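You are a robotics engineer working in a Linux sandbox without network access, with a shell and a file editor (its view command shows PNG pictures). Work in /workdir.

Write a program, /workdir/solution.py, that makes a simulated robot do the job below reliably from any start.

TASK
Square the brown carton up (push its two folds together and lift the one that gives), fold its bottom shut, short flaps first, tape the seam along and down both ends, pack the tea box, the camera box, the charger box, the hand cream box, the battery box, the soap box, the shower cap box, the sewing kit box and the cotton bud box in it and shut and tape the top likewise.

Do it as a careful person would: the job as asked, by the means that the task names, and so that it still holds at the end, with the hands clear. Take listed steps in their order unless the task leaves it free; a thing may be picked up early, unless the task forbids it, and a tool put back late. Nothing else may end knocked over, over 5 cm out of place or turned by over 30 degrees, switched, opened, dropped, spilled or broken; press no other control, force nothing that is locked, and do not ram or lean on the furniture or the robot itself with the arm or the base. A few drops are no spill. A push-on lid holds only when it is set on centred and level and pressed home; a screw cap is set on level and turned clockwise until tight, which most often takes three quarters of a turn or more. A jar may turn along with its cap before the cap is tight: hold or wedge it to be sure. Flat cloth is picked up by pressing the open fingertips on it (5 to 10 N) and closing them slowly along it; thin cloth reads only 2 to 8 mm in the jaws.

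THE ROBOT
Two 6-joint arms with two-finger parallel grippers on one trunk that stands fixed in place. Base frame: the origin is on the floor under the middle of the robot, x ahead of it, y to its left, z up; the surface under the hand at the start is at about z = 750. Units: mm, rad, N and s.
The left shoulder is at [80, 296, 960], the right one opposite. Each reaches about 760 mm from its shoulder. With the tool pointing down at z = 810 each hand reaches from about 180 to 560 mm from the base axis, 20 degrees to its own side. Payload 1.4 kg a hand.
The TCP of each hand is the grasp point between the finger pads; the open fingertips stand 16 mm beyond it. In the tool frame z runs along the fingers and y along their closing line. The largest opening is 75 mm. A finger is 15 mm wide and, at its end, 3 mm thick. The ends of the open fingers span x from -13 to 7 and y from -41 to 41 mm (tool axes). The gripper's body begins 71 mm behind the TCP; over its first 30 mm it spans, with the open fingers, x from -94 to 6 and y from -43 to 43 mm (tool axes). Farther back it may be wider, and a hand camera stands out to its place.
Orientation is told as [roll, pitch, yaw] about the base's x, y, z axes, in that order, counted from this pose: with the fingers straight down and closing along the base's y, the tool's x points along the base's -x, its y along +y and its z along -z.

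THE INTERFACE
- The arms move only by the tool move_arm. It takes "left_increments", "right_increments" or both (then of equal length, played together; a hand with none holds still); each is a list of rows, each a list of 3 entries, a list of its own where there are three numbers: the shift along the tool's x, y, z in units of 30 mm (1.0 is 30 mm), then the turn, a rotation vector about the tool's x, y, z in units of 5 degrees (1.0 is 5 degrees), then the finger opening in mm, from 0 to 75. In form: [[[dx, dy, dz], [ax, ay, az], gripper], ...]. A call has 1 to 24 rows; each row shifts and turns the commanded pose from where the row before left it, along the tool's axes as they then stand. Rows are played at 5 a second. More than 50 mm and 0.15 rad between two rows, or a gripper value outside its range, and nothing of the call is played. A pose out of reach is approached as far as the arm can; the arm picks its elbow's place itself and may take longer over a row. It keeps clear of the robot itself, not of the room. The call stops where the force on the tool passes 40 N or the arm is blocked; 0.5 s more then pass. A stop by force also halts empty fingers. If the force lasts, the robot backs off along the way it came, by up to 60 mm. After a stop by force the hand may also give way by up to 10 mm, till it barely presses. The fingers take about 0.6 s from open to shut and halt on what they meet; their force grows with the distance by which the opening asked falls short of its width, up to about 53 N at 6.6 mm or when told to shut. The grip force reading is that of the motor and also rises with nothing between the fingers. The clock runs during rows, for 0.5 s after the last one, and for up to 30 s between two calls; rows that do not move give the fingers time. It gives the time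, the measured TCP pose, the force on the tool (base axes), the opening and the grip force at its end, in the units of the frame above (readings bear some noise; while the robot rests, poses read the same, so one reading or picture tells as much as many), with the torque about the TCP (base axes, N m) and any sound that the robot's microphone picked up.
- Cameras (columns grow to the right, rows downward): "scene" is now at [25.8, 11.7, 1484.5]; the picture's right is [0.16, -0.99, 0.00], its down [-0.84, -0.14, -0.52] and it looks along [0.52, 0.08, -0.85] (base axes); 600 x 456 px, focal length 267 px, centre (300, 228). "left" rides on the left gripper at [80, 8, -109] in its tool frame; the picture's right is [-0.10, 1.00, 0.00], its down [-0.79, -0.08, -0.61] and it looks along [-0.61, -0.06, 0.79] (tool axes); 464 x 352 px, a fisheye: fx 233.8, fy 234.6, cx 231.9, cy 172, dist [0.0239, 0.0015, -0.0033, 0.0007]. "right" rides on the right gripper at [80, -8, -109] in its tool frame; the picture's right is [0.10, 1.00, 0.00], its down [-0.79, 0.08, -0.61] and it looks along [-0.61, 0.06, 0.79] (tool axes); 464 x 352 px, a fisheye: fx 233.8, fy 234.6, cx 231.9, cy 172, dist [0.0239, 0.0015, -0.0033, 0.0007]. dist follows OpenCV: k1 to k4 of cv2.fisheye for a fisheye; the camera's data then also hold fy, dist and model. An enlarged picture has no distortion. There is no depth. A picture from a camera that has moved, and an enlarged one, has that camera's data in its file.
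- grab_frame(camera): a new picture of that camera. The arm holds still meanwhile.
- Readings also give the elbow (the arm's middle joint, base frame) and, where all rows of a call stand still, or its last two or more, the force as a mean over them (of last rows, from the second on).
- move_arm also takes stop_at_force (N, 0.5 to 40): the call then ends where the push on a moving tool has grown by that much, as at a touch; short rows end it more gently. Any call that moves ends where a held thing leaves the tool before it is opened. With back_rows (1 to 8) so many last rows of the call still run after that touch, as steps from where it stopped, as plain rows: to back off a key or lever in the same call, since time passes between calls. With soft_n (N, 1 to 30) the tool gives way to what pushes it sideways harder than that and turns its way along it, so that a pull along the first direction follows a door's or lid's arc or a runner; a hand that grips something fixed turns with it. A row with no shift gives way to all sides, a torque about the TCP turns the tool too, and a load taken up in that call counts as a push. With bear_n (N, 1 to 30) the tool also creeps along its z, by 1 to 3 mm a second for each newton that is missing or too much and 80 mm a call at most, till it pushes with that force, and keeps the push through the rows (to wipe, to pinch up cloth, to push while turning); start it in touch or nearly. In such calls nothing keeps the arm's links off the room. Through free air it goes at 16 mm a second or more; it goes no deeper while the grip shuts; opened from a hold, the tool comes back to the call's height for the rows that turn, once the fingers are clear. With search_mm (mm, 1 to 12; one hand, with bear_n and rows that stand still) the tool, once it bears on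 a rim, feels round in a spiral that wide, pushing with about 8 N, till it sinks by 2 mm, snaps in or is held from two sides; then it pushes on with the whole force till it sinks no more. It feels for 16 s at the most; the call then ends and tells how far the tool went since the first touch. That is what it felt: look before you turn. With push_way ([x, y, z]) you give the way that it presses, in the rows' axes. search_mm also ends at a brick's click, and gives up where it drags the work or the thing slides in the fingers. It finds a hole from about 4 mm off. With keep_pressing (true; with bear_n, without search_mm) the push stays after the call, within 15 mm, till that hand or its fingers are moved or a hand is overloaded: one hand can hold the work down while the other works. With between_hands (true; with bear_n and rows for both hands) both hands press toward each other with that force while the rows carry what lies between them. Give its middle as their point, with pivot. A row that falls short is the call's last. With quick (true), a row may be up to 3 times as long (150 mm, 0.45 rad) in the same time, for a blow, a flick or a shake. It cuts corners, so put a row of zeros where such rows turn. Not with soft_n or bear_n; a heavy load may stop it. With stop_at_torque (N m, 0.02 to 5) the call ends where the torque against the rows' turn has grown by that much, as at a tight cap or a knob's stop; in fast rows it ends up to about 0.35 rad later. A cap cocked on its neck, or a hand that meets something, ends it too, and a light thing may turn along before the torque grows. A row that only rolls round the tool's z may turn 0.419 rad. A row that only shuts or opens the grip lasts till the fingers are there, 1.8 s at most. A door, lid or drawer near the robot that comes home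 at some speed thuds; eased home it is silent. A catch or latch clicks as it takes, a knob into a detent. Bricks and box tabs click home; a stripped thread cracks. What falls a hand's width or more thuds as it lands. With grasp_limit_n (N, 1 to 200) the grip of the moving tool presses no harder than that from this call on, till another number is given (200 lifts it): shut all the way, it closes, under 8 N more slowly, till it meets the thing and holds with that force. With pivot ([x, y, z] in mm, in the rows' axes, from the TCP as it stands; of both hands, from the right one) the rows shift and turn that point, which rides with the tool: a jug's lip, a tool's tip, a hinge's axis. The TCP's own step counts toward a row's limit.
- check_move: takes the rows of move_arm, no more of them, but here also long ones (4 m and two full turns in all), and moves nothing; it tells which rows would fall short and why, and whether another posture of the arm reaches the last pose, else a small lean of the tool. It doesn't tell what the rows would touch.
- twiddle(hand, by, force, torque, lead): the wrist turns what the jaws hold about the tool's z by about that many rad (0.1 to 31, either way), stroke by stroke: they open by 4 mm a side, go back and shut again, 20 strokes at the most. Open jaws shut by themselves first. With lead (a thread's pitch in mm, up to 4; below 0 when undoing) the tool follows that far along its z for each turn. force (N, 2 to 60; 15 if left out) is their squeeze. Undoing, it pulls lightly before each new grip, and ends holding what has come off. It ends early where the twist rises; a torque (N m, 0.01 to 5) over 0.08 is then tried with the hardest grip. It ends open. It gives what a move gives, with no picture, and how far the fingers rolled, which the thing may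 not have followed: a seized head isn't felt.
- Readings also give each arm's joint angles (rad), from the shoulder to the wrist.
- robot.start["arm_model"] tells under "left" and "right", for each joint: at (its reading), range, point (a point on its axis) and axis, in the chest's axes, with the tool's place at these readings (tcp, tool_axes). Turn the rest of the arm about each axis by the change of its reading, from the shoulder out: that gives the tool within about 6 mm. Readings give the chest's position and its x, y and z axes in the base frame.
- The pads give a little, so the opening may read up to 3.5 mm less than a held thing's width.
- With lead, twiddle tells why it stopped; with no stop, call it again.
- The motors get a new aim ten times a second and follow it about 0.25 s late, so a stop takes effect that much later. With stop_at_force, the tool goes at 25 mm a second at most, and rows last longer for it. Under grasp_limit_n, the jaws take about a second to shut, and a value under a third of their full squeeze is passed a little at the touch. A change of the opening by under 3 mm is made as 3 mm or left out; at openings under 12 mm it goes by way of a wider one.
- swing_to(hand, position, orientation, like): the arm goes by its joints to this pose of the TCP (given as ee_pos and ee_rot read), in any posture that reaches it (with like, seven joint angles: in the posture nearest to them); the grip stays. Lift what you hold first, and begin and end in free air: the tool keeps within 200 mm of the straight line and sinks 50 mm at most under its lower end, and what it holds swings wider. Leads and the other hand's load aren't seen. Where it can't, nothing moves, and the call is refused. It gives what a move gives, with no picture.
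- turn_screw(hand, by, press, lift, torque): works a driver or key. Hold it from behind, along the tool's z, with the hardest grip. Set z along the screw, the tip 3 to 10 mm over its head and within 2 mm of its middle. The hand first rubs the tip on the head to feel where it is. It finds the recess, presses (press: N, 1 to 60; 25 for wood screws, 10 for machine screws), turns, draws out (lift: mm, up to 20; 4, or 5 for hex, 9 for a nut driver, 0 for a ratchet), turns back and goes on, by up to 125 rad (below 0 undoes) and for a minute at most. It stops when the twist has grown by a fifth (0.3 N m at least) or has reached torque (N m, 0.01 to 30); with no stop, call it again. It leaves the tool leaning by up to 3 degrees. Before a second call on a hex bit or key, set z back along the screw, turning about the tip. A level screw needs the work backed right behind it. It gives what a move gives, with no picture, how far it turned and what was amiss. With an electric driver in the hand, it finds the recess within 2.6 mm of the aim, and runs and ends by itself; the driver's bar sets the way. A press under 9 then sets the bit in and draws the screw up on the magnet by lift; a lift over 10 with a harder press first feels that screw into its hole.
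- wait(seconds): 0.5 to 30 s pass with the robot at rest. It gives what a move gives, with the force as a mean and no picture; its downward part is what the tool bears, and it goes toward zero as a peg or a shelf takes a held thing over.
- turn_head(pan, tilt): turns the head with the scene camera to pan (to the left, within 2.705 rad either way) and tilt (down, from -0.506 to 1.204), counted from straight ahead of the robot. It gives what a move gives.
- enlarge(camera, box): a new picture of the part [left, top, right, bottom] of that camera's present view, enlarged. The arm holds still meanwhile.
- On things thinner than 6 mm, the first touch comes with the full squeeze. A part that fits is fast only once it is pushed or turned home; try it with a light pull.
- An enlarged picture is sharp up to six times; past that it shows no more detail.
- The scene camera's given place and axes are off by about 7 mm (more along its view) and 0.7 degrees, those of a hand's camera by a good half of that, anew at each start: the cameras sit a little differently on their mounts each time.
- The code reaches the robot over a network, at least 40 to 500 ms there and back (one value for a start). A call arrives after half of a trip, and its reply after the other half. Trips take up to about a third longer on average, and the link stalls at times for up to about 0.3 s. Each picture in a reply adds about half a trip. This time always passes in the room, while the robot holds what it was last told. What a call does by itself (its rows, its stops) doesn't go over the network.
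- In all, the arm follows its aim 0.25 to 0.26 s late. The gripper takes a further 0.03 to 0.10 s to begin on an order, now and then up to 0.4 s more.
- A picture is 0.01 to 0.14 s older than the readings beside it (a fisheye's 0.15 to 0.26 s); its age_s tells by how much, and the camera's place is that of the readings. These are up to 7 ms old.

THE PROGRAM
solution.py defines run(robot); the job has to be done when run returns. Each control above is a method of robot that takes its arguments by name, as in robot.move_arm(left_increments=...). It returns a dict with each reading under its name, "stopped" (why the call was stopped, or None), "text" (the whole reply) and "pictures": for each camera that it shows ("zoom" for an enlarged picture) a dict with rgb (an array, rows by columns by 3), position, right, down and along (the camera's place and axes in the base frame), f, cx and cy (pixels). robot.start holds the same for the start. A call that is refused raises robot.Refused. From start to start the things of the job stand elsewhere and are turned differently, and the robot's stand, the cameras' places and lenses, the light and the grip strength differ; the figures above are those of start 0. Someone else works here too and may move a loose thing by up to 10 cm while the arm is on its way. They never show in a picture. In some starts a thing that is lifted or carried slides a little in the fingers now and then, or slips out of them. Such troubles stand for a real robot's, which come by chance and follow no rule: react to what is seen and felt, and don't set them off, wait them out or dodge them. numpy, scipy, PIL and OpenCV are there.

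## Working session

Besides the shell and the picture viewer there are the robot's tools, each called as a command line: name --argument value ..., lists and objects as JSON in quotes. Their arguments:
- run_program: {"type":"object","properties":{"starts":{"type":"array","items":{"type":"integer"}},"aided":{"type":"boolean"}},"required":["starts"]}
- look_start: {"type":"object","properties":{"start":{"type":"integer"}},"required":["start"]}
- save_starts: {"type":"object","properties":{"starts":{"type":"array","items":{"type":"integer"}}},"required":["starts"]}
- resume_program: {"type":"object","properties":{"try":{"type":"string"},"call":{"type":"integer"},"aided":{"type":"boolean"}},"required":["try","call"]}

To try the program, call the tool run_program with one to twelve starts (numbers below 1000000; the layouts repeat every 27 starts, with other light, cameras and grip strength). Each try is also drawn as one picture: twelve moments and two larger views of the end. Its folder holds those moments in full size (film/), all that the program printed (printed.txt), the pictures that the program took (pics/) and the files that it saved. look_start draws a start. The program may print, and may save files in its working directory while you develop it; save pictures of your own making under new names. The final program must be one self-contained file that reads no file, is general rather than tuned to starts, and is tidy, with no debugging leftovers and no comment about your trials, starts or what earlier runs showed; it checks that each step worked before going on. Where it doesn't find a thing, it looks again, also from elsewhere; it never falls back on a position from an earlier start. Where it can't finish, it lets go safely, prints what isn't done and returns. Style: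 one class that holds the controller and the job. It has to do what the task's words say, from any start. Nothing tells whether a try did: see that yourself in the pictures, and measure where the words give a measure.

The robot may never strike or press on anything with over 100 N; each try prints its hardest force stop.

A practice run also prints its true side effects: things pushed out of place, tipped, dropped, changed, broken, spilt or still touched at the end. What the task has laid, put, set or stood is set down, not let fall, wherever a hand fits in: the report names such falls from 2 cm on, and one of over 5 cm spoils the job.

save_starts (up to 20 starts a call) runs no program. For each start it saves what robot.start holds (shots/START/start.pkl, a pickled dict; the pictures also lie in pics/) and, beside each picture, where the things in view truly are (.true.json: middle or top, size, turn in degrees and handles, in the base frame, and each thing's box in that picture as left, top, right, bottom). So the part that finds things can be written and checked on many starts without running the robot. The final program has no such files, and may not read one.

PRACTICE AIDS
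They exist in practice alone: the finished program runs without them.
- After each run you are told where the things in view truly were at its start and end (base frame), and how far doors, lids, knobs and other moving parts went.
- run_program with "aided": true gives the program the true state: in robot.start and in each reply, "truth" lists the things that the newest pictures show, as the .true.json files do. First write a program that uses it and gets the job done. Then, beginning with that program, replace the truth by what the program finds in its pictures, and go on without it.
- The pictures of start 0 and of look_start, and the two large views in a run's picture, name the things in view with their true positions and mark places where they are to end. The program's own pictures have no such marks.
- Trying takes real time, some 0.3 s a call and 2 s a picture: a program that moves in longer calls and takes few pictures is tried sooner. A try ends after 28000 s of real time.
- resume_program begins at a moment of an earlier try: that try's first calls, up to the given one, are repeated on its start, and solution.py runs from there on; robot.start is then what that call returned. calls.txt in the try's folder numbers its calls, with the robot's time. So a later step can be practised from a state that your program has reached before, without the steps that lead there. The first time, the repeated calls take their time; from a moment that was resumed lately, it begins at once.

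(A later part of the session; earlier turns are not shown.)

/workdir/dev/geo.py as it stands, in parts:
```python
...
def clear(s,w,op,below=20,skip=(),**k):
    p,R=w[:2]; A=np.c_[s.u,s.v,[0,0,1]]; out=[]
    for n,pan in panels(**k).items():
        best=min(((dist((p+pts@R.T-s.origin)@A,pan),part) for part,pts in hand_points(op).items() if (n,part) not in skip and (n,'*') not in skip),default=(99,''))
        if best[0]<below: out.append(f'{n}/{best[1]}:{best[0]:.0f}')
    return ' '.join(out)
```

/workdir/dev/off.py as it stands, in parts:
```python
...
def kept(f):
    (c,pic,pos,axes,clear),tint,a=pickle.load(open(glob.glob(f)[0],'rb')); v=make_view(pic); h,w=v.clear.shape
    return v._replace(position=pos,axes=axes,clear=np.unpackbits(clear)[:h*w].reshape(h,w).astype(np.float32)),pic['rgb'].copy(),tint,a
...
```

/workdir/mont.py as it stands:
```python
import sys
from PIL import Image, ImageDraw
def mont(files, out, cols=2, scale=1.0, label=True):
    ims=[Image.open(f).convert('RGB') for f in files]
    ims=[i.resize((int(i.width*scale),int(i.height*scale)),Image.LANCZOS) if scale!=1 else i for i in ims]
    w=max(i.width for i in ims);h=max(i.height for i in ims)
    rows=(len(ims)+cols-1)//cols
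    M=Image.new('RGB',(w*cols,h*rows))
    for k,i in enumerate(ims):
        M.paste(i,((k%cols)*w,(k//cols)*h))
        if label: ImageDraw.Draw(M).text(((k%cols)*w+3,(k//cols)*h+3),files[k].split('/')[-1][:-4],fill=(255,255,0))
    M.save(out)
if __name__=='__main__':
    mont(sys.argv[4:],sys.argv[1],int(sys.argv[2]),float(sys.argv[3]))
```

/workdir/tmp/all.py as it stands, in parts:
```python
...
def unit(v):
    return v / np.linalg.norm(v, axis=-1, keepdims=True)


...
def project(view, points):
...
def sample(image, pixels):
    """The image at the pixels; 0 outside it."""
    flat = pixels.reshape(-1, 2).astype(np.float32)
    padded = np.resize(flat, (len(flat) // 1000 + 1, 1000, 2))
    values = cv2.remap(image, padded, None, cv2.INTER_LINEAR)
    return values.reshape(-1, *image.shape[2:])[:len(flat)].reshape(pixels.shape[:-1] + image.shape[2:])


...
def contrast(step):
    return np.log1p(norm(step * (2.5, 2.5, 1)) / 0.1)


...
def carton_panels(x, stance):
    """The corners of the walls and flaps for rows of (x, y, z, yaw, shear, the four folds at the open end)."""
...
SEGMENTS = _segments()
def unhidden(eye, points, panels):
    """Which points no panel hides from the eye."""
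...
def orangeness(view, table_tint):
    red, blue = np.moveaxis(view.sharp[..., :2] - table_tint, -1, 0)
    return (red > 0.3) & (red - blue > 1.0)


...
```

```bash
cd /workdir; for d in $(ls runs | tail -3); do echo == $d; cut -c1-150 runs/$d/log.txt | awk '{ if ($0 ~ /^ +mid=/) {sub(/^ +/,""); printf " | %s", $0} else printf "\n%s", $0 }' | sed 's/ phi270 r-\?0//; s/  */ /g'; done
```

```text
== 123_start15
 | mid=457,-110,886 y14 phi90 r0 sh86 rb20
260 run R -13,-11,63 e-3,5,13 F1,-1,6 o0 | mid=457,-110,886 y14 phi90 r-0 sh86 lb21 rb36
262 run R -39,-13,19 e-4,3,19 F0,4,5 o0 | mid=458,-110,886 y14 phi90 r-0 sh87 lb21 rb66
TEXT 264 the right forearm leant on something, up to 5 N
264 run R -41,-7,-9 e-3,9,26 F0,0,7 o0 | mid=464,-109,886 y13 phi90 r0 sh88 lb21 rb92
TEXT 266 the right forearm leant on something, up to 4 N
266 run R -123,-9,122 e0,-1,-3 F0,7,3 o0 | mid=455,-110,886 y13 phi90 r0 sh88 lb21 rb47
268 run R -119,-18,84 e-1,-2,-2 F0,-6,-1 o0 | mid=455,-110,886 y13 phi90 r0 sh88 lb21 rb47
270 run R -109,-15,75 e-1,1,-1 F0,0,-1 o0 | mid=455,-110,886 y13 phi90 r-0 sh88 lb21
272 run R -94,-16,64 e-4,0,9 F0,1,4 o0 | mid=455,-110,886 y14 phi90 r0 sh88 lb29 rb47
274 run R -78,-18,53 e-5,-2,13 F1,5,6 o0 | mid=456,-110,886 y13 phi90 r0 sh88 lb41 rb47
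276 run R -65,-20,42 e-9,-4,17 F-1,0,6 o0 | mid=457,-111,886 y14 phi90 r0 sh88 lb52 rb47
278 run R -68,-19,41 e-14,-3,38 F1,3,13 o0 | mid=459,-111,886 y14 phi90 r0 sh88 lb51 rb57== 124_start20
 | mid=458,-122,886 y15 phi90 r0 sh88 lb91 rb89
243 fold_long L -155,83,82 e-2,-1,-2 F-2,-5,0 o60 | mid=458,-122,886 y15 phi90 r0 sh88 lb92 rb89
245 pinch_lon L -129,83,60 e-1,-1,-1 F0,3,3 o60 | mid=458,-122,886 y15 phi90 r0 sh88 lb92 rb89
247 pinch_lon L -84,88,63 e-2,4,0 F-3,-2,-1 o3 | mid=455,-124,886 y16 phi90 r-0 sh88 lb93
249 fold_long L -86,55,49 e-3,8,0 F3,5,1 o3 | mid=453,-123,886 y17 phi90 r-0 sh89 Bb38 lb93
251 fold_long R 1,2,129 e1,2,-1 F0,4,1 o0 | mid=453,-123,886 y17 phi90 r0 sh89 Bb38 lb85
253 fold_long L -82,31,30 e0,3,10 F-1,0,3 o3 | mid=445,-125,892 y16 phi88 r2 sh88 Bb72 lb88
255 fold_long R 85,22,120 e0,2,0 F-2,-8,-5 o0 | mid=445,-125,892 y16 phi88 r2 sh88 Bb72 lb88 rb89
257 fold_long R 71,24,30 e1,4,4 F1,6,4 o0 | mid=444,-124,890 y15 phi89 r1 sh88 Bb72 lb88 rb89
259 fold_long L -82,26,22 e0,0,8 F-1,0,10 o3 R 72,25,19 e2,5,3 F1,8,6 o0 | mid=437,-125,886 y15 phi90 r0 sh88 Bb76 lb88 rb89
261 fold_long L -138,28,24 e0,-1,-2 F2,2,0 o34 | mid=434,-126,886 y14 phi90 r0 sh88 Bb70 lb88 rb89
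263 fold_long R 74,34,15 e4,14,8 F1,2,8 o0 | mid=430,-127,886 y14 phi90 r0 sh88 Bb70 lb88 rb89
265 fold_long L -144,-85,79 e-1,-1,-1 F1,-1,-2 o60 | mid=430,-127,886 y14 phi90 r0 sh88 Bb70 lb88 rb89
267 carton 439 -134 13 88 90 90 0 83 S q=0.92 err=[ 8. -6.] -1.1 sh1 Bb70 lb88 rb89
268 pinch_lon L -134,-84,58 e-1,0,-3 F-2,2,2 o60 | mid=430,-127,886 y14 phi90 r0 sh88 Bb70 lb88 rb89
270 pinch_lon L -87,-84,63 e0,0,1 F-2,-1,1 o3 | mid=429,-127,886 y14 phi90 r-0 sh88 Bb69 lb88 rb89
272 fold_long L -86,-37,24 e1,-9,6 F-1,-3,2 o3 | mid=417,-132,886 y10 phi90 r0 sh89 Bb52 fb74 lb89 rb89
274 swivel L -70,-113,20 e-1,-17,2 F0,1,0 o3 R 63,26,6 e2,6,-1 F-2,-4,3 o0 | mid=361,-151,886 y24 phi90 r0 sh88 Bb43 fb75 lb89 rb88
276 fold_long L -144,-41,48 e-1,0,0 F4,0,-1 o50 | mid=362,-151,886 y19 phi90 r-0 sh90 Bb41 lb86 rb86
278 fold_long L -131,-25,118 e-1,0,-2 F-4,0,-4 o53 | mid=362,-152,886 y19 phi90 r0 sh90 Bb38 fb39 lb86 rb86
280 carton 368 -157 18 91 90 90 41 91 S q=0.90 err=[ 6. -5.] -0.7 sh1 Bb38 lb86 rb86
281 fold_long L -75,-30,78 e0,0,3 F-6,-1,-2 o53 | mid=362,-152,886 y18 phi90 r0 sh90 Bb38 fb39 lb86 rb86
283 fold_long L -78,-4,17 e-3,-4,10 F1,-4,18 o52 | mid=366,-149,886 y15 phi90 r0 sh92 Bb46 fb87 lb89 rb90
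285 fold_long R 161,-42,130 e1,-2,0 F-1,-1,-3 o14 | mid=367,-148,885 y14 phi90 r-0 sh92 Bb48 fb90 lb90
287 park R 158,-109,131 e0,-3,-1 F2,1,1 o14 | mid=367,-148,885 y14 phi90 r-0 sh92 Bb48 fb90 lb90
289 carton 374 -155 14 93 90 90 91 83 S q=0.84 err=[ 6. -6.] -0.7 sh1 Bb48 fb90 lb90== 125_start19
 | mid=437,-146,886 y30 phi90 r-0 sh89 Bb90 fb89 lb90
275 gun [ 375. -619.] 22 m=0.66 None
286 roller [ 0.4 3.4 19.9] m=0.95 seen [162.2 21.5 33.8]
290 lays ['rip'] rip l tip=[-76. -7. 10.] err=[-1. -6. 3.] op=52.6 r tip=[135. -1. -8.] err=[ 1. -1. -2.] op=21.8 
292 lays ['rip', 'rip'] rip, rip l tip=[-76. -6. 10.] err=[-1. -6. 3.] op=52.6 r tip=[38. 1. 20.] err=[3. 1. 1.] op=21.8 
--ck 292 half t 533.2
293 move L -199,33,70 e1,3,0 F5,1,1 o53 | mid=438,-145,886 y30 phi90 r-0 sh89 Bb90 fb90 lb90
295 move L -109,90,65 e-1,2,-1 F-3,-5,-1 o0 | mid=438,-145,886 y30 phi90 r-0 sh89 Bb90 lb90
297 move L -79,66,22 e1,2,-3 F3,5,1 o0 | mid=438,-145,886 y30 phi90 r-0 sh89 Bb90 lb90
299 move L -79,64,8 e1,0,-2 F-4,-4,15 o0 | mid=438,-145,886 y30 phi90 r-0 sh89 Bb90 lb90
 roller true [-95.6 11.7 19.9] read [-107.8 -1.5 12.8]
 r defl [ 0.6 0.3 0.8 1.2 -1.1 4. ] F [-1.9 -2.1 -1.5] read [0.9 0.4 3.8]
303 lays ['rip', 'rip', 'rip', 'rip', 'rip'] rip, rip rip, rip, rip l tip=[-79. 64. 8.] err=[ 1. 0. -2.] op=0.0 r tip=[-108. -1. 13.] err=[ 4.
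 303 far edge mid=438,-145,886 y30 phi90 r-0 sh89 Bb90 lb90
 roller true [-95.6 11.7 19.9] read [-107.8 -1.5 12.8]
306 move R -144,2,-8 e-7,2,0 F-7,0,-4 o22 | mid=438,-145,886 y30 phi90 r-0 sh89 Bb90 lb90
 roller true [-142.2 17.1 -5.9] read [-144. 1.8 -8. ]
 r defl [-1.8 -1.6 0.4 -0.9 6.8 -7.2] F [4.7 0.2 3.7] read [-6.6 0.3 -4.5]
 roller true [-142.7 17.7 -50.2] read [-137.8 1.1 -50.7]
 r defl [-1.5 -0.4 0.4 -0.9 6.2 -5.4] F [ 3.8 -0.5 3.2] read [-5.9 -1.8 0.3]
310 lays ['nothing'] l tip=[-79. 64. 8.] err=[ 1. 0. -2.] op=0.0 r tip=[-138. 1. -51.] err=[-1. 1. -1.] op=21.8 
 310 down mid=438,-145,886 y30 phi90 r-0 sh89 Bb90 lb90
 roller true [-142.7 17.7 -50.2] read [-137.8 1.1 -50.7]
313 move R -159,2,-44 e1,2,-2 F4,-2,-5 o22 | mid=438,-146,886 y30 phi90 r-0 sh89 Bb90 lb90
 roller true [-157.3 14.1 -43.9] read [-159.4 1.5 -44.2]
 r defl [ 0.5 -1.1 -1.5 -3.5 1.3 -2. ] F [-1.2 -4.2 6. ] read [ 4.2 -1.8 -4.7]
316 move L -101,84,65 e0,2,-3 F1,2,0 o0 | mid=437,-146,886 y30 phi90 r-0 sh89 Bb90 lb90
318 move L -484,138,132 e-1,1,-1 F2,3,4 o0 | mid=437,-146,886 y30 phi90 r-0 sh89 fb90 lb90
320 move R -168,3,75 e2,3,0 F-1,0,-7 o22 | mid=437,-146,886 y30 phi90 r-0 sh89 Bb90 fb90 lb90
 roller true [-166.7 10.1 71.8] read [-167.8 2.6 74.5]
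 r defl [ 0.2 -2.2 -2. -3.4 0.1 -1.5] F [-0.5 -2.6 5.1] read [-1.4 -0.2 -7.4]
```

```bash
cd /workdir; ls runs/125_start19/pics/*.png | xargs -n1 basename | tr '\n' ' '; grep -n "enlarge\|grab" runs/125_start19/calls.txt | tail -22 | cut -d: -f2 | tr '\n' ';'
```

```text
312_zoom.png 313_scene.png 314_zoom.png 318_right.png 330_zoom.png 338_zoom.png 340_zoom.png 342_zoom.png 344_zoom.png 348_scene.png 349_zoom.png 350_scene.png 352_zoom.png 353_scene.png 355_scene.png 356_zoom.png 357_scene.png 359_zoom.png 360_scene.png 362_zoom.png 364_zoom.png 366_zoom.png 367_scene.png 270 492.4 s grab_frame;271 492.7 s enlarge;275 499.7 s grab_frame;286 520.2 s enlarge;294 536.1 s enlarge;296 538.7 s enlarge;298 540.1 s enlarge;300 542.5 s enlarge;303 551.2 s grab_frame;304 551.5 s enlarge;305 551.8 s grab_frame;307 555.8 s enlarge;308 556.1 s grab_frame;310 558.2 s grab_frame;311 558.5 s enlarge;312 558.8 s grab_frame;314 560.8 s enlarge;315 561.1 s grab_frame;317 563.5 s enlarge;319 566.9 s enlarge;321 568.9 s enlarge;322 569.3 s grab_frame;
```

```bash
cd /workdir && P=runs/125_start19/pics; python3 mont.py tmp/a.png 3 0.85 $P/330_zoom.png $P/349_zoom.png $P/352_zoom.png $P/353_scene.png $P/356_zoom.png $P/366_zoom.png
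```

```text
(no output)
```

View /workdir/tmp/a.png

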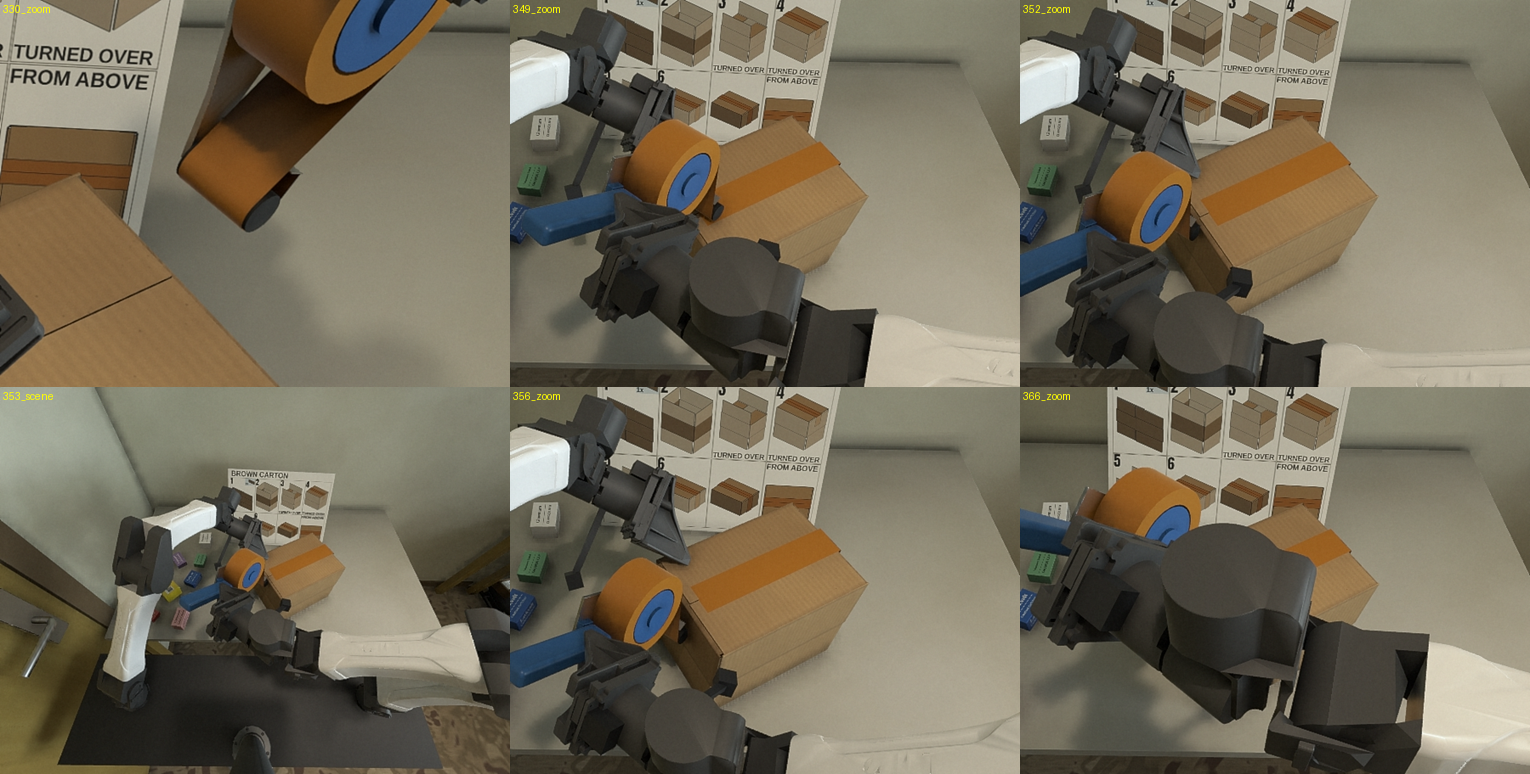

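```bash
cd /workdir && sed -n 1,95p src/a_vision.py
```

```text
def make_view(picture):
    """A picture as tints, blurred much and little, with its camera; axes are its right, down and along."""
    position, axes = vec(*picture['position']), np.c_[picture['right'], picture['down'], picture['along']]
    light = np.log(picture['rgb'].astype(np.float32) + 8)
    tints = np.dstack([light[..., 0] - light[..., 1], light[..., 2] - light[..., 1], light[..., 1]])
    return View(position, axes, vec(picture['f'], picture.get('fy', picture['f'])), vec(picture['cx'], picture['cy']) - 0.5,
                picture.get('dist'), cv2.GaussianBlur(tints, (0, 0), 2.2), cv2.GaussianBlur(tints, (0, 0), 0.7),
                np.ones(tints.shape[:2], np.float32))


def project(view, points):
    local = (points - view.position) @ view.axes
    across = local[..., :2]
    if view.dist is None:
        return view.middle + view.focal * across / np.maximum(local[..., 2:], 1)
    radius = norm(across) + 1e-9
    angle = np.arctan2(radius, local[..., 2])
    return view.middle + view.focal * across * (angle * np.polyval([*view.dist[::-1], 1], angle ** 2) / radius)[..., None]


def sample(image, pixels):
    """The image at the pixels; 0 outside it."""
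    flat = pixels.reshape(-1, 2).astype(np.float32)
    padded = np.resize(flat, (len(flat) // 1000 + 1, 1000, 2))
    values = cv2.remap(image, padded, None, cv2.INTER_LINEAR)
    return values.reshape(-1, *image.shape[2:])[:len(flat)].reshape(pixels.shape[:-1] + image.shape[2:])


def hide(view, points):
    """Marks the hull of the points as hiding what is behind it."""
    ahead = points[(points - view.position) @ view.axes[:, 2] > 5]
    if len(ahead):
        hull = cv2.convexHull(np.clip(project(view, ahead), -5000, 5000).astype(np.int32))
        cv2.fillConvexPoly(view.clear, hull, 0)
        cv2.polylines(view.clear, [hull], True, 0, 9)


def steps(view, lines, reach):
    """The mean step in tint across lines of points (..., point, xyz), with the share of each that is in sight."""
    pixels = project(view, lines)
    along = np.gradient(pixels, axis=-2)
    aside = reach * along[..., ::-1] * (1, -1) / (norm(along)[..., None] + 1e-9)
    image = view.soft if reach > 2 else view.sharp
    seen = np.floor(sample(view.clear, pixels + aside) * sample(view.clear, pixels - aside) + 0.01)
    step = (sample(image, pixels + aside) - sample(image, pixels - aside)) * seen[..., None]
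    return step.sum(-2) / (seen.sum(-1, keepdims=True) + 0.5), seen.mean(-1)


def contrast(step):
    return np.log1p(norm(step * (2.5, 2.5, 1)) / 0.1)


def climb(score, start, spread, rounds=12, count=120):
    """The parameters near start with the best score(parameters, reach in pixels), by a narrowing random search."""
    random = np.random.default_rng(0)
    best, spread = vec(*start), np.diag(vec(*spread))
    for i in range(rounds):
        moves = np.r_[np.zeros((1, len(best))), random.normal(size=(count, len(best)))] @ spread
        scores = score(best + moves, 3.0 if i < rounds // 3 else 1.3)
        elite = moves[np.argsort(-scores)[:count // 9]]
        spread = np.linalg.cholesky(0.7 * elite.T @ elite / len(elite) + 0.3 * spread.T @ spread + 1e-9 * np.eye(len(best))).T
        best = best + (elite[0] + elite.mean(0)) / 2
    return best, scores.max()


_ALONG = np.linspace(-0.8, 0.8, 7)
EDGES = np.array([np.insert(np.tile(corner, (len(_ALONG), 1)), axis, _ALONG, 1)
                  for axis in range(3) for corner in grid((-1, 1), (-1, 1))])
EDGE_FACES = np.array([np.diag(edge[3])[edge[3] != 0] for edge in EDGES.round(3)])


def box_score(view, half, centre, axes, reach):
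    """How well the edges of a box at these poses match the picture."""
    rows = axes.transpose(0, 2, 1)
    eye = np.einsum('nij,nj->ni', rows, view.position - centre)
    facing = ((EDGE_FACES @ eye.T).T - (np.abs(EDGE_FACES) @ half).T).max(1) / norm(eye)[:, None]
    step, seen = steps(view, centre[:, None, None] + (EDGES * half) @ rows[:, None], reach)
    weight = (facing > 0) * np.repeat(half, 4)
    return (contrast(step) * seen * weight).sum(1) / weight.sum(1)


def fit_box(view, box, spread, rounds=12):
    """The box, moved (x, y, z, yaw) to where the picture shows it, and the score of the match."""
    found, score = climb(lambda x, reach: box_score(view, box.half, x[:, :3], turn(Z, x[:, 3]), reach),
                         (*box.centre, box.yaw), spread, rounds)
    return Block(found[:3], found[3], box.half), score


def tint_miss(view, name, tints, table):
    """How far tints, against the table's there, are from a box's, in units of what is usual."""
    tint = vec(*TINTS[name])
    usual = np.r_[[0.04 + 0.25 * norm(tint[:2])] * 2, 0.1 + 0.3 * norm(tint[:2]) + 0.15 * abs(tint[2])]
    return norm((tints - table - tint) / usual)
```

```bash
cd /workdir && cat > tmp/t7.py <<'E'
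import sys,re; sys.path.insert(0,'/workdir/dev')
from off import *
def evidence(view,stance,x):
    panels=carton_panels(x[None],stance)[0]
    lines=SEGMENTS@panels.reshape(48,3)
    pixels=project(view,lines[unhidden(view.position,lines,panels).sum(1)>3])
    normal=unit(pixels[:,-1]-pixels[:,0]+1e-6)[:,::-1]*(1,-1)
    band=pixels[:,None]+np.arange(-4,4.1,1)[:,None,None]*normal[:,None,None]
    profile,seen=sample(view.sharp,band),sample(view.clear,band).min((1,2))>0.99
    strength=contrast(np.median(profile[:,2:]-profile[:,:-2],2)).max(1)
    canvas=np.zeros(view.clear.shape,np.float32)
    for i in np.argsort(strength):
        if seen[i]: cv2.polylines(canvas,[pixels[i].astype(np.int32)],False,float(np.clip(strength[i]/.5,0,2)-1),5)
    return canvas.sum()/1000
def read_folds(view,stance,x):
    best=[]
    for start,free in ((0,0,*np.clip(x[7:],-5,5)*(x[7:]<12)),(5,6)),((88,88,40,40),(7,8)):
        y=np.r_[x[:5],start]
        for i in free*2:
            tries=[np.r_[y[:i],a,y[i+1:]] for a in np.arange(-54 if i<7 else -6,91,4)]
            sc=[evidence(view,stance,t) for t in tries]; y=tries[np.argmax(sc)]
        best.append((max(sc),y[5:]))
    return sorted(best,key=lambda b:-b[0])
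if __name__=='__main__':
  n=0; t=time.time()
  for f in sorted(glob.glob(f'runs/{sys.argv[1]}/v_*_carton.pkl')):
    v,im,tt,(st,x0,x,tr)=kept(f)
    if st[0]: continue
    v.clear[cv2.dilate(np.uint8(orangeness(v,tt)),np.ones((5,5)))>0]=0
    b=read_folds(v,st,x); n+=1
    if np.abs(b[0][1]-x[5:]).max()>13: print(f[14:-11],x[5:].round().astype(int),b[0][1].astype(int),'%.1f'%b[0][0],b[1][1].astype(int),'%.1f'%b[1][0],'fit %.1f'%evidence(v,st,x))
  print(n,time.time()-t)
E
python3 tmp/t7.py '122_*' | sed 's/  */ /g; s/\[ /[/g'
```

```text
1001/v_0273 [0 0 0 0] [-14 30 0 0] 6.0 [88 88 -2 86] 5.3 fit 6.0
1001/v_0318 [90 90 42 90] [88 88 46 -6] 6.0 [-10 74 0 0] 4.3 fit 6.0
1001/v_0323 [90 90 88 91] [88 88 86 -6] 7.7 [-10 70 0 0] 5.1 fit 7.3
1001/v_0371 [90 90 90 89] [88 88 58 46] 7.4 [6 86 0 0] 4.9 fit 6.6
1001/v_0392 [0 0 6 0] [-54 42 5 0] 3.9 [88 88 10 74] 3.2 fit 3.7
1001/v_0660 [0 0 2 -2] [-26 30 1 -1] 4.7 [88 88 2 74] 3.7 fit 4.4
1001/v_0687 [85 85 3 -3] [46 -30 2 -3] 6.5 [88 88 6 -6] 5.6 fit 5.6
1001/v_0703 [90 90 2 79] [2 90 2 0] 8.8 [88 88 10 -2] 6.0 fit 5.1
1001/v_0711 [90 90 40 90] [-46 -54 0 0] 2.5 [88 88 -6 -6] 2.5 fit 2.5
1001/v_0712 [90 90 40 90] [-50 -54 0 0] 1.9 [88 88 -6 -6] 1.9 fit 1.9
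1001/v_0717 [90 90 89 92] [6 58 0 0] 7.8 [88 88 -2 -2] 7.5 fit 3.7
1001/v_0766 [1 33 1 -1] [26 58 0 0] 13.0 [88 88 2 -2] 10.8 fit 9.9
1001/v_0767 [1 32 1 -1] [26 58 0 0] 10.9 [88 88 2 -2] 9.1 fit 8.6
1001/v_0781 [0 0 0 0] [-18 -54 0 0] 3.3 [88 88 -2 -6] 3.2 fit 3.2
1001/v_0797 [32 32 1 -1] [30 58 0 -1] 12.7 [88 88 2 -2] 10.3 fit 11.4
1006/v_0168 [0 0 -4 -1] [-54 34 -4 0] 6.0 [88 88 -6 2] 4.7 fit 6.0
1006/v_0212 [90 90 42 90] [88 88 46 -6] 6.6 [-10 78 0 0] 4.3 fit 6.3
1006/v_0265 [90 90 90 90] [88 88 50 46] 7.3 [10 14 0 0] 5.5 fit 6.3
1006/v_0286 [0 0 1 -2] [30 34 1 -2] 4.5 [88 88 -2 74] 3.5 fit 4.2
1006/v_0507 [0 0 2 -3] [-54 30 1 -2] 5.0 [88 88 2 66] 4.3 fit 4.8
1006/v_0552 [90 90 43 90] [88 88 70 -6] 5.4 [-14 74 0 0] 4.0 fit 5.1
14/v_0220 [0 0 -4 -1] [-34 30 -4 0] 7.0 [88 88 -2 -2] 5.9 fit 7.0
14/v_0262 [90 90 41 90] [88 88 42 -6] 7.9 [-14 74 0 0] 5.7 fit 7.5
14/v_0316 [90 90 90 91] [88 88 86 38] 7.7 [6 30 0 0] 6.2 fit 6.8
14/v_0339 [0 0 2 -2] [38 30 1 -1] 4.6 [88 88 2 70] 4.0 fit 4.4
14/v_0604 [0 0 2 -1] [-54 34 1 0] 5.6 [88 88 2 70] 4.8 fit 5.3
14/v_0628 [85 85 6 -2] [88 88 22 -6] 4.7 [-6 -54 5 -2] 4.6 fit 4.5
14/v_0649 [90 90 41 90] [88 88 74 -6] 5.6 [-18 -54 0 0] 4.3 fit 5.5
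15/v_0235 [0 0 1 -2] [-38 38 0 -1] 4.8 [88 88 -2 -6] 3.8 fit 4.8
15/v_0237 [0 0 1 -3] [-42 30 0 -2] 4.9 [88 88 -2 82] 4.0 fit 4.9
15/v_0264 [85 85 4 -6] [42 -26 4 -5] 6.6 [88 88 10 -6] 5.5 fit 5.5
15/v_0277 [90 90 0 91] [26 74 0 0] 11.1 [88 88 -2 6] 8.2 fit 7.0
15/v_0284 [90 90 40 90] [-34 70 0 0] 4.9 [88 88 -2 -6] 4.9 fit 3.6
15/v_0289 [90 90 83 84] [-6 46 0 0] 6.7 [88 88 2 6] 6.6 fit 4.0
15/v_0290 [90 90 83 84] [-2 42 0 0] 6.1 [88 88 2 2] 5.3 fit 3.6
15/v_0332 [14 23 1 -1] [74 34 1 0] 12.1 [88 88 2 -2] 9.0 fit 9.0
15/v_0342 [4 23 3 -1] [70 34 2 0] 11.9 [88 88 2 -2] 8.9 fit 9.7
15/v_0357 [4 23 1 -1] [70 34 1 0] 12.0 [88 88 2 -2] 9.0 fit 9.7
16/v_0221 [0 0 1 0] [-22 26 0 0] 5.4 [88 88 -2 86] 4.6 fit 5.3
16/v_0268 [90 90 42 90] [88 88 50 -6] 5.7 [-10 70 0 0] 3.9 fit 5.7
16/v_0323 [90 90 91 90] [88 88 54 22] 7.1 [6 86 0 0] 5.8 fit 6.2
16/v_0346 [0 0 3 0] [-54 34 3 0] 3.8 [88 88 6 70] 3.2 fit 3.5
16/v_0348 [0 0 4 0] [-54 38 3 0] 3.9 [88 88 6 70] 3.0 fit 3.5
16/v_0579 [0 0 3 -3] [-54 26 3 -2] 4.9 [88 88 2 2] 4.2 fit 4.8
16/v_0595 [27 6 6 -4] [6 6 5 -3] 12.5 [88 88 6 -2] 8.0 fit 10.4
16/v_0626 [90 90 42 90] [88 88 54 -6] 5.0 [-30 -54 0 0] 3.5 fit 4.7
16/v_0672 [90 90 86 89] [88 88 78 34] 6.0 [-26 78 0 0] 2.9 fit 6.1
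17/v_0178 [0 0 4 0] [-10 38 4 0] 5.7 [88 88 2 82] 5.3 fit 5.3
17/v_0203 [81 85 2 -6] [82 -54 1 -5] 7.9 [88 88 10 -6] 7.3 fit 7.8
17/v_0224 [90 90 40 90] [88 88 54 -6] 6.5 [-10 70 0 0] 5.1 fit 6.5
17/v_0229 [90 90 83 87] [88 88 86 -6] 7.6 [-22 34 0 0] 5.4 fit 6.9
17/v_0278 [90 90 90 90] [88 88 86 10] 7.0 [10 14 0 0] 6.4 fit 6.2
17/v_0289 [90 90 89 88] [88 88 86 42] 8.0 [30 54 0 0] 5.6 fit 6.8
17/v_0298 [10 16 10 27] [88 88 86 38] 8.0 [14 54 5 0] 6.0 fit 6.6
17/v_0340 [0 0 13 0] [88 88 14 70] 3.1 [-54 34 0 0] 2.9 fit 3.7
17/v_0342 [0 0 11 0] [88 88 10 74] 3.1 [-54 34 5 0] 2.9 fit 3.5
18/v_0307 [0 0 5 -3] [-30 30 4 -3] 6.5 [88 88 2 82] 5.5 fit 6.4
18/v_0333 [80 85 0 -5] [82 -54 0 -5] 8.3 [88 88 6 -6] 8.0 fit 8.3
18/v_0353 [90 90 38 90] [88 88 50 -6] 7.1 [-6 74 0 0] 5.4 fit 7.1
18/v_0419 [-15 36 20 32] [88 88 74 82] 8.5 [-22 34 0 0] 5.6 fit 7.8
18/v_0433 [-15 35 20 32] [88 88 74 78] 8.7 [-22 34 0 0] 5.6 fit 8.2
18/v_0447 [-20 35 20 32] [88 88 74 82] 8.4 [-22 34 0 0] 5.6 fit 7.9
19/v_0221 [0 0 -2 0] [-14 30 -1 0] 5.5 [88 88 -2 78] 4.6 fit 5.4
19/v_0244 [78 85 -5 -2] [82 -54 -4 -1] 7.4 [88 88 6 -6] 7.1 fit 7.4
19/v_0264 [90 90 34 90] [88 88 50 -6] 5.7 [-6 78 0 0] 3.7 fit 5.6
19/v_0269 [90 90 90 91] [88 88 86 2] 7.7 [-14 42 0 0] 5.5 fit 7.2
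19/v_0318 [-16 38 18 34] [88 88 86 82] 8.4 [-14 86 0 0] 5.5 fit 6.8
19/v_0333 [-15 37 18 34] [88 88 86 82] 8.0 [-14 86 0 0] 5.5 fit 6.9
19/v_0347 [-16 38 18 34] [88 88 86 82] 8.1 [-14 86 0 0] 5.4 fit 7.0
20/v_0212 [0 0 -3 -2] [-38 26 -3 -2] 6.6 [88 88 -6 2] 5.1 fit 6.4
20/v_0214 [0 0 -2 -1] [-42 38 -1 0] 6.0 [88 88 -2 78] 5.4 fit 5.8
20/v_0240 [86 85 0 -4] [88 88 14 -6] 7.7 [86 -54 0 -3] 7.6 fit 7.6
20/v_0265 [90 90 91 81] [88 88 86 54] 8.3 [-14 86 0 0] 5.4 fit 7.1
20/v_0323 [90 90 74 81] [88 88 70 34] 9.4 [-10 90 0 0] 5.5 fit 7.9
20/v_0375 [0 28 53 35] [88 88 50 34] 14.0 [90 90 0 0] 7.1 fit 11.8
20/v_0387 [90 90 52 89] [88 88 74 78] 11.0 [-2 66 0 0] 5.3 fit 9.7
20/v_0394 [90 90 44 90] [88 88 66 -6] 5.6 [-6 90 0 0] 3.5 fit 5.6
20/v_0493 [90 90 90 90] [88 88 86 70] 7.2 [10 14 0 0] 6.3 fit 6.8
20/v_0514 [0 0 5 0] [34 30 4 0] 3.7 [88 88 2 70] 3.3 fit 3.5
20/v_0753 [0 0 7 -3] [-34 30 5 -2] 5.4 [88 88 6 66] 4.5 fit 4.9
20/v_0779 [0 0 6 -2] [-34 38 5 -2] 5.4 [88 88 6 70] 4.7 fit 5.0
20/v_0809 [0 0 6 -2] [-34 26 5 -2] 5.6 [88 88 6 70] 4.9 fit 5.4
20/v_0836 [0 0 6 -2] [-34 26 5 -2] 5.5 [88 88 6 70] 4.8 fit 5.3
21/v_0162 [0 0 0 -1] [-54 30 0 -1] 5.6 [88 88 -2 86] 5.2 fit 5.4
21/v_0164 [0 0 -1 0] [-30 42 -1 0] 5.9 [88 88 2 78] 4.8 fit 5.7
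21/v_0212 [90 90 40 90] [88 88 78 -6] 6.2 [-10 90 0 0] 4.2 fit 6.2
21/v_0321 [90 90 91 89] [88 88 58 46] 6.5 [6 86 0 0] 5.6 fit 5.5
21/v_0342 [0 0 7 0] [66 34 5 0] 4.2 [88 88 10 70] 3.4 fit 3.8
21/v_0596 [0 0 4 -1] [-22 38 3 0] 4.9 [88 88 6 66] 4.6 fit 4.8
21/v_0641 [90 90 43 90] [88 88 70 -6] 4.4 [-18 -54 0 0] 3.1 fit 4.0
22/v_0231 [0 0 -1 -1] [-34 22 -1 -1] 6.2 [88 88 -2 86] 5.6 fit 6.1
22/v_0278 [90 90 41 90] [88 88 54 -6] 7.8 [-18 86 0 0] 6.1 fit 7.7
22/v_0326 [90 90 82 83] [88 88 78 30] 9.5 [-18 70 0 0] 6.4 fit 9.5
22/v_0333 [90 90 90 88] [88 88 86 38] 7.9 [10 14 0 0] 7.2 fit 7.4
22/v_0355 [0 0 4 0] [-54 62 3 0] 4.3 [88 88 6 70] 3.8 fit 4.0
22/v_0601 [0 0 7 -3] [-34 34 5 -3] 5.2 [88 88 2 66] 5.2 fit 5.3
22/v_0626 [85 85 3 -1] [-6 -54 2 0] 5.2 [88 88 18 -6] 5.2 fit 5.0
22/v_0646 [90 90 37 90] [88 88 54 -6] 5.7 [-10 70 0 0] 4.2 fit 5.6
22/v_0749 [-18 34 22 30] [88 88 82 82] 8.3 [-18 70 0 0] 4.5 fit 6.9
22/v_0763 [-19 35 -18 30] [88 88 82 78] 8.3 [-18 78 -5 0] 4.3 fit 7.1
22/v_0788 [-17 34 22 30] [88 88 78 82] 8.5 [-18 78 0 0] 4.8 fit 7.3
22/v_0812 [-18 34 -18 30] [88 88 86 78] 8.1 [-18 90 -5 0] 4.2 fit 7.2
306 145.4731638431549
```

```bash
cd /workdir && cat > rg.sh <<'E'
#!/bin/sh
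# rg.sh RUN START FROM TO: log lines between two call numbers
cd /workdir; awk -v a=$3 -v b=$4 '{n=($1 ~ /^[0-9]+$/)?$1:(($2 ~ /^[0-9]+$/ && $1 ~ /^(--ck|STOP|TROUBLE|TEXT)$/)?$2:n)} n>=a && n<=b' runs/$1_start$2/log.txt | grep -v "^  File\|^    .*[(~^]\|^Traceback" | sed "s/op=[0-9.]*//g; s/lays \[['a-z, ]*\]/lays/; s/  */ /g; s/\. / /g; s/\.\]/]/g; s/\[ /[/g; s/ None//; s/; the commanded.*//" | cut -c1-${5:-140}
E
chmod +x rg.sh; echo 20; ./rg.sh 122 20 742 782; echo 21; ./rg.sh 122 21 183 262; echo 22;  ./rg.sh 122 22 200 231; ./rg.sh 122 22 725 752; echo 17; ./rg.sh 122 17 272 312; grep "soap" runs/122_start17/log.txt | head -5
```

```text
20
746 carton 413 -24 1 90 -35 -34 6 -3 S q=0.87 
--ck 746 packed t 1376.4
753 carton 513 -144 7 90 0 0 7 -3 S q=0.87 
--ck 753 moved t 1391.1
761 carton 535 -81 7 90 -12 -14 7 -3 S q=0.87 
762 carton 535 -81 6 90 -11 -14 7 -3 S q=0.86 
TROUBLE 764 <lambda>:2016 close:1521 crease_short_flaps:1289 move:613 leg:651
Trouble: the right hand cannot reach [526 53 912]
773 carton 534 -81 6 90 -11 -14 8 -3 S q=0.89 
779 carton 517 -143 7 90 0 0 6 -2 S q=0.82 
--ck 779 moved t 1437.8
21
183 carton 485 -114 22 83 20 21 0 -2 S q=0.92 
--ck 183 creased t 302.1
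192 carton 497 -144 25 88 84 85 0 0 S q=0.90 
--ck 192 short t 317.8
205 carton 497 -148 24 93 89 90 -1 91 S q=0.85 
212 carton 480 -162 31 90 90 90 40 90 S q=0.83 
217 carton 481 -162 31 89 90 90 87 90 S q=0.87 
--ck 217 long t 371.5
221 gun [408 -611] 29 m=0.77
STOP 227 stopped in row 6 (right hand): the held thing left the tool
232 gun [414 -625] 35 m=0.83
241 roller [1.1 2.4 6.8] m=0.99 seen [162 7 34.6]
245 lays rip l tip=[-77 -14 8] err=[-1 -13 1] r tip=[132 -1 -7] err=[-2 -1 -1] 
247 lays rip, rip l tip=[-74 -12 7] err=[2 -11 -0] r tip=[40 -1 19] err=[5 -1 -0] 
TROUBLE 248 <lambda>:2013 close:1527 tape:1505 finish_tape:1483 swing:627 move:613 leg:651
Trouble: the left hand cannot reach [504 -9 1006]
22
202 carton 487 -172 0 70 L q=0.88 
--ck 202 lying t 327.5
TEXT 204 left hand out of reach, approached as far as the arm can: row 4 (row 4: the arm would meet the robot's body; short by 17.0 mm and 0
TEXT 205 left hand out of reach, approached as far as the arm can: row 1 (row 1: the arm would meet the robot's body; short by 21.0 mm and 0
TEXT 206 left hand out of reach, approached as far as the arm can: row 1 (row 1: the arm would meet the robot's body; short by 21.0 mm and 0
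TEXT 207 left hand out of reach, approached as far as the arm can: row 1 (row 1: the arm would meet the robot's body; short by 9.0 mm and 0.
TROUBLE 211 <lambda>:2013 close:1520 erect:1227 stand_up:1204 check_pinch:1184
Trouble: the right hand does not hold its flap
221 carton 517 -125 -32 68 -2 -2 -13 10 L q=0.87 
231 carton 465 -120 11 87 0 0 -1 -1 S q=0.84 
--ck 231 stand t 393.5
729 gun [371 -672] 20 m=0.66
STOP 732 stopped in row 13 (right hand): the held thing left the tool
737 gun [412 -785] 61 m=0.83
739 gun [413 -791] 60 m=0.83
TROUBLE 739 <lambda>:2016 close:1527 tape:1503 take_gun:1409 grasp_gun:1060 move:613 leg:651
Trouble: the right hand cannot reach [413 -791 830]
749 carton 457 -180 29 90 -18 34 22 30 S q=0.80 
17
272 tape heard True covered 1.00
--ck 272 taped t 512.2
278 carton 443 -75 -3 90 90 90 90 90 S q=0.79 
289 carton 463 -67 -5 90 90 90 89 88 S q=0.75 
TROUBLE 289 turn_over:1574
Trouble: the carton does not turn over
298 carton 463 -66 -5 90 10 16 10 27 S q=0.76 
309 carton 619 -46 -14 90 0 -2 -2 1 L q=0.93 
310 carton 619 -47 -14 90 0 -2 -2 1 L q=0.94 
473 soap l grasp c=10 pitch=75 at=[254. 200. 762.] d=[-4.  2. -2.],0 sc=1.3 None
485 soap l grasp c=10 pitch=75 at=[249. 202. 762.] d=[-0. -2. -2.],-0 sc=1.3 None
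497 soap l grasp c=10 pitch=75 at=[249. 200. 762.] d=[-1.  0. -2.],0 sc=1.3 None
508 soap l grasp c=10 pitch=75 at=[248. 200. 762.] d=[ 0. -0. -2.],-0 sc=1.3 None
519 soap l grasp c=10 pitch=75 at=[248. 200. 762.] d=[ 1.  0. -2.],0 sc=1.3 None
```

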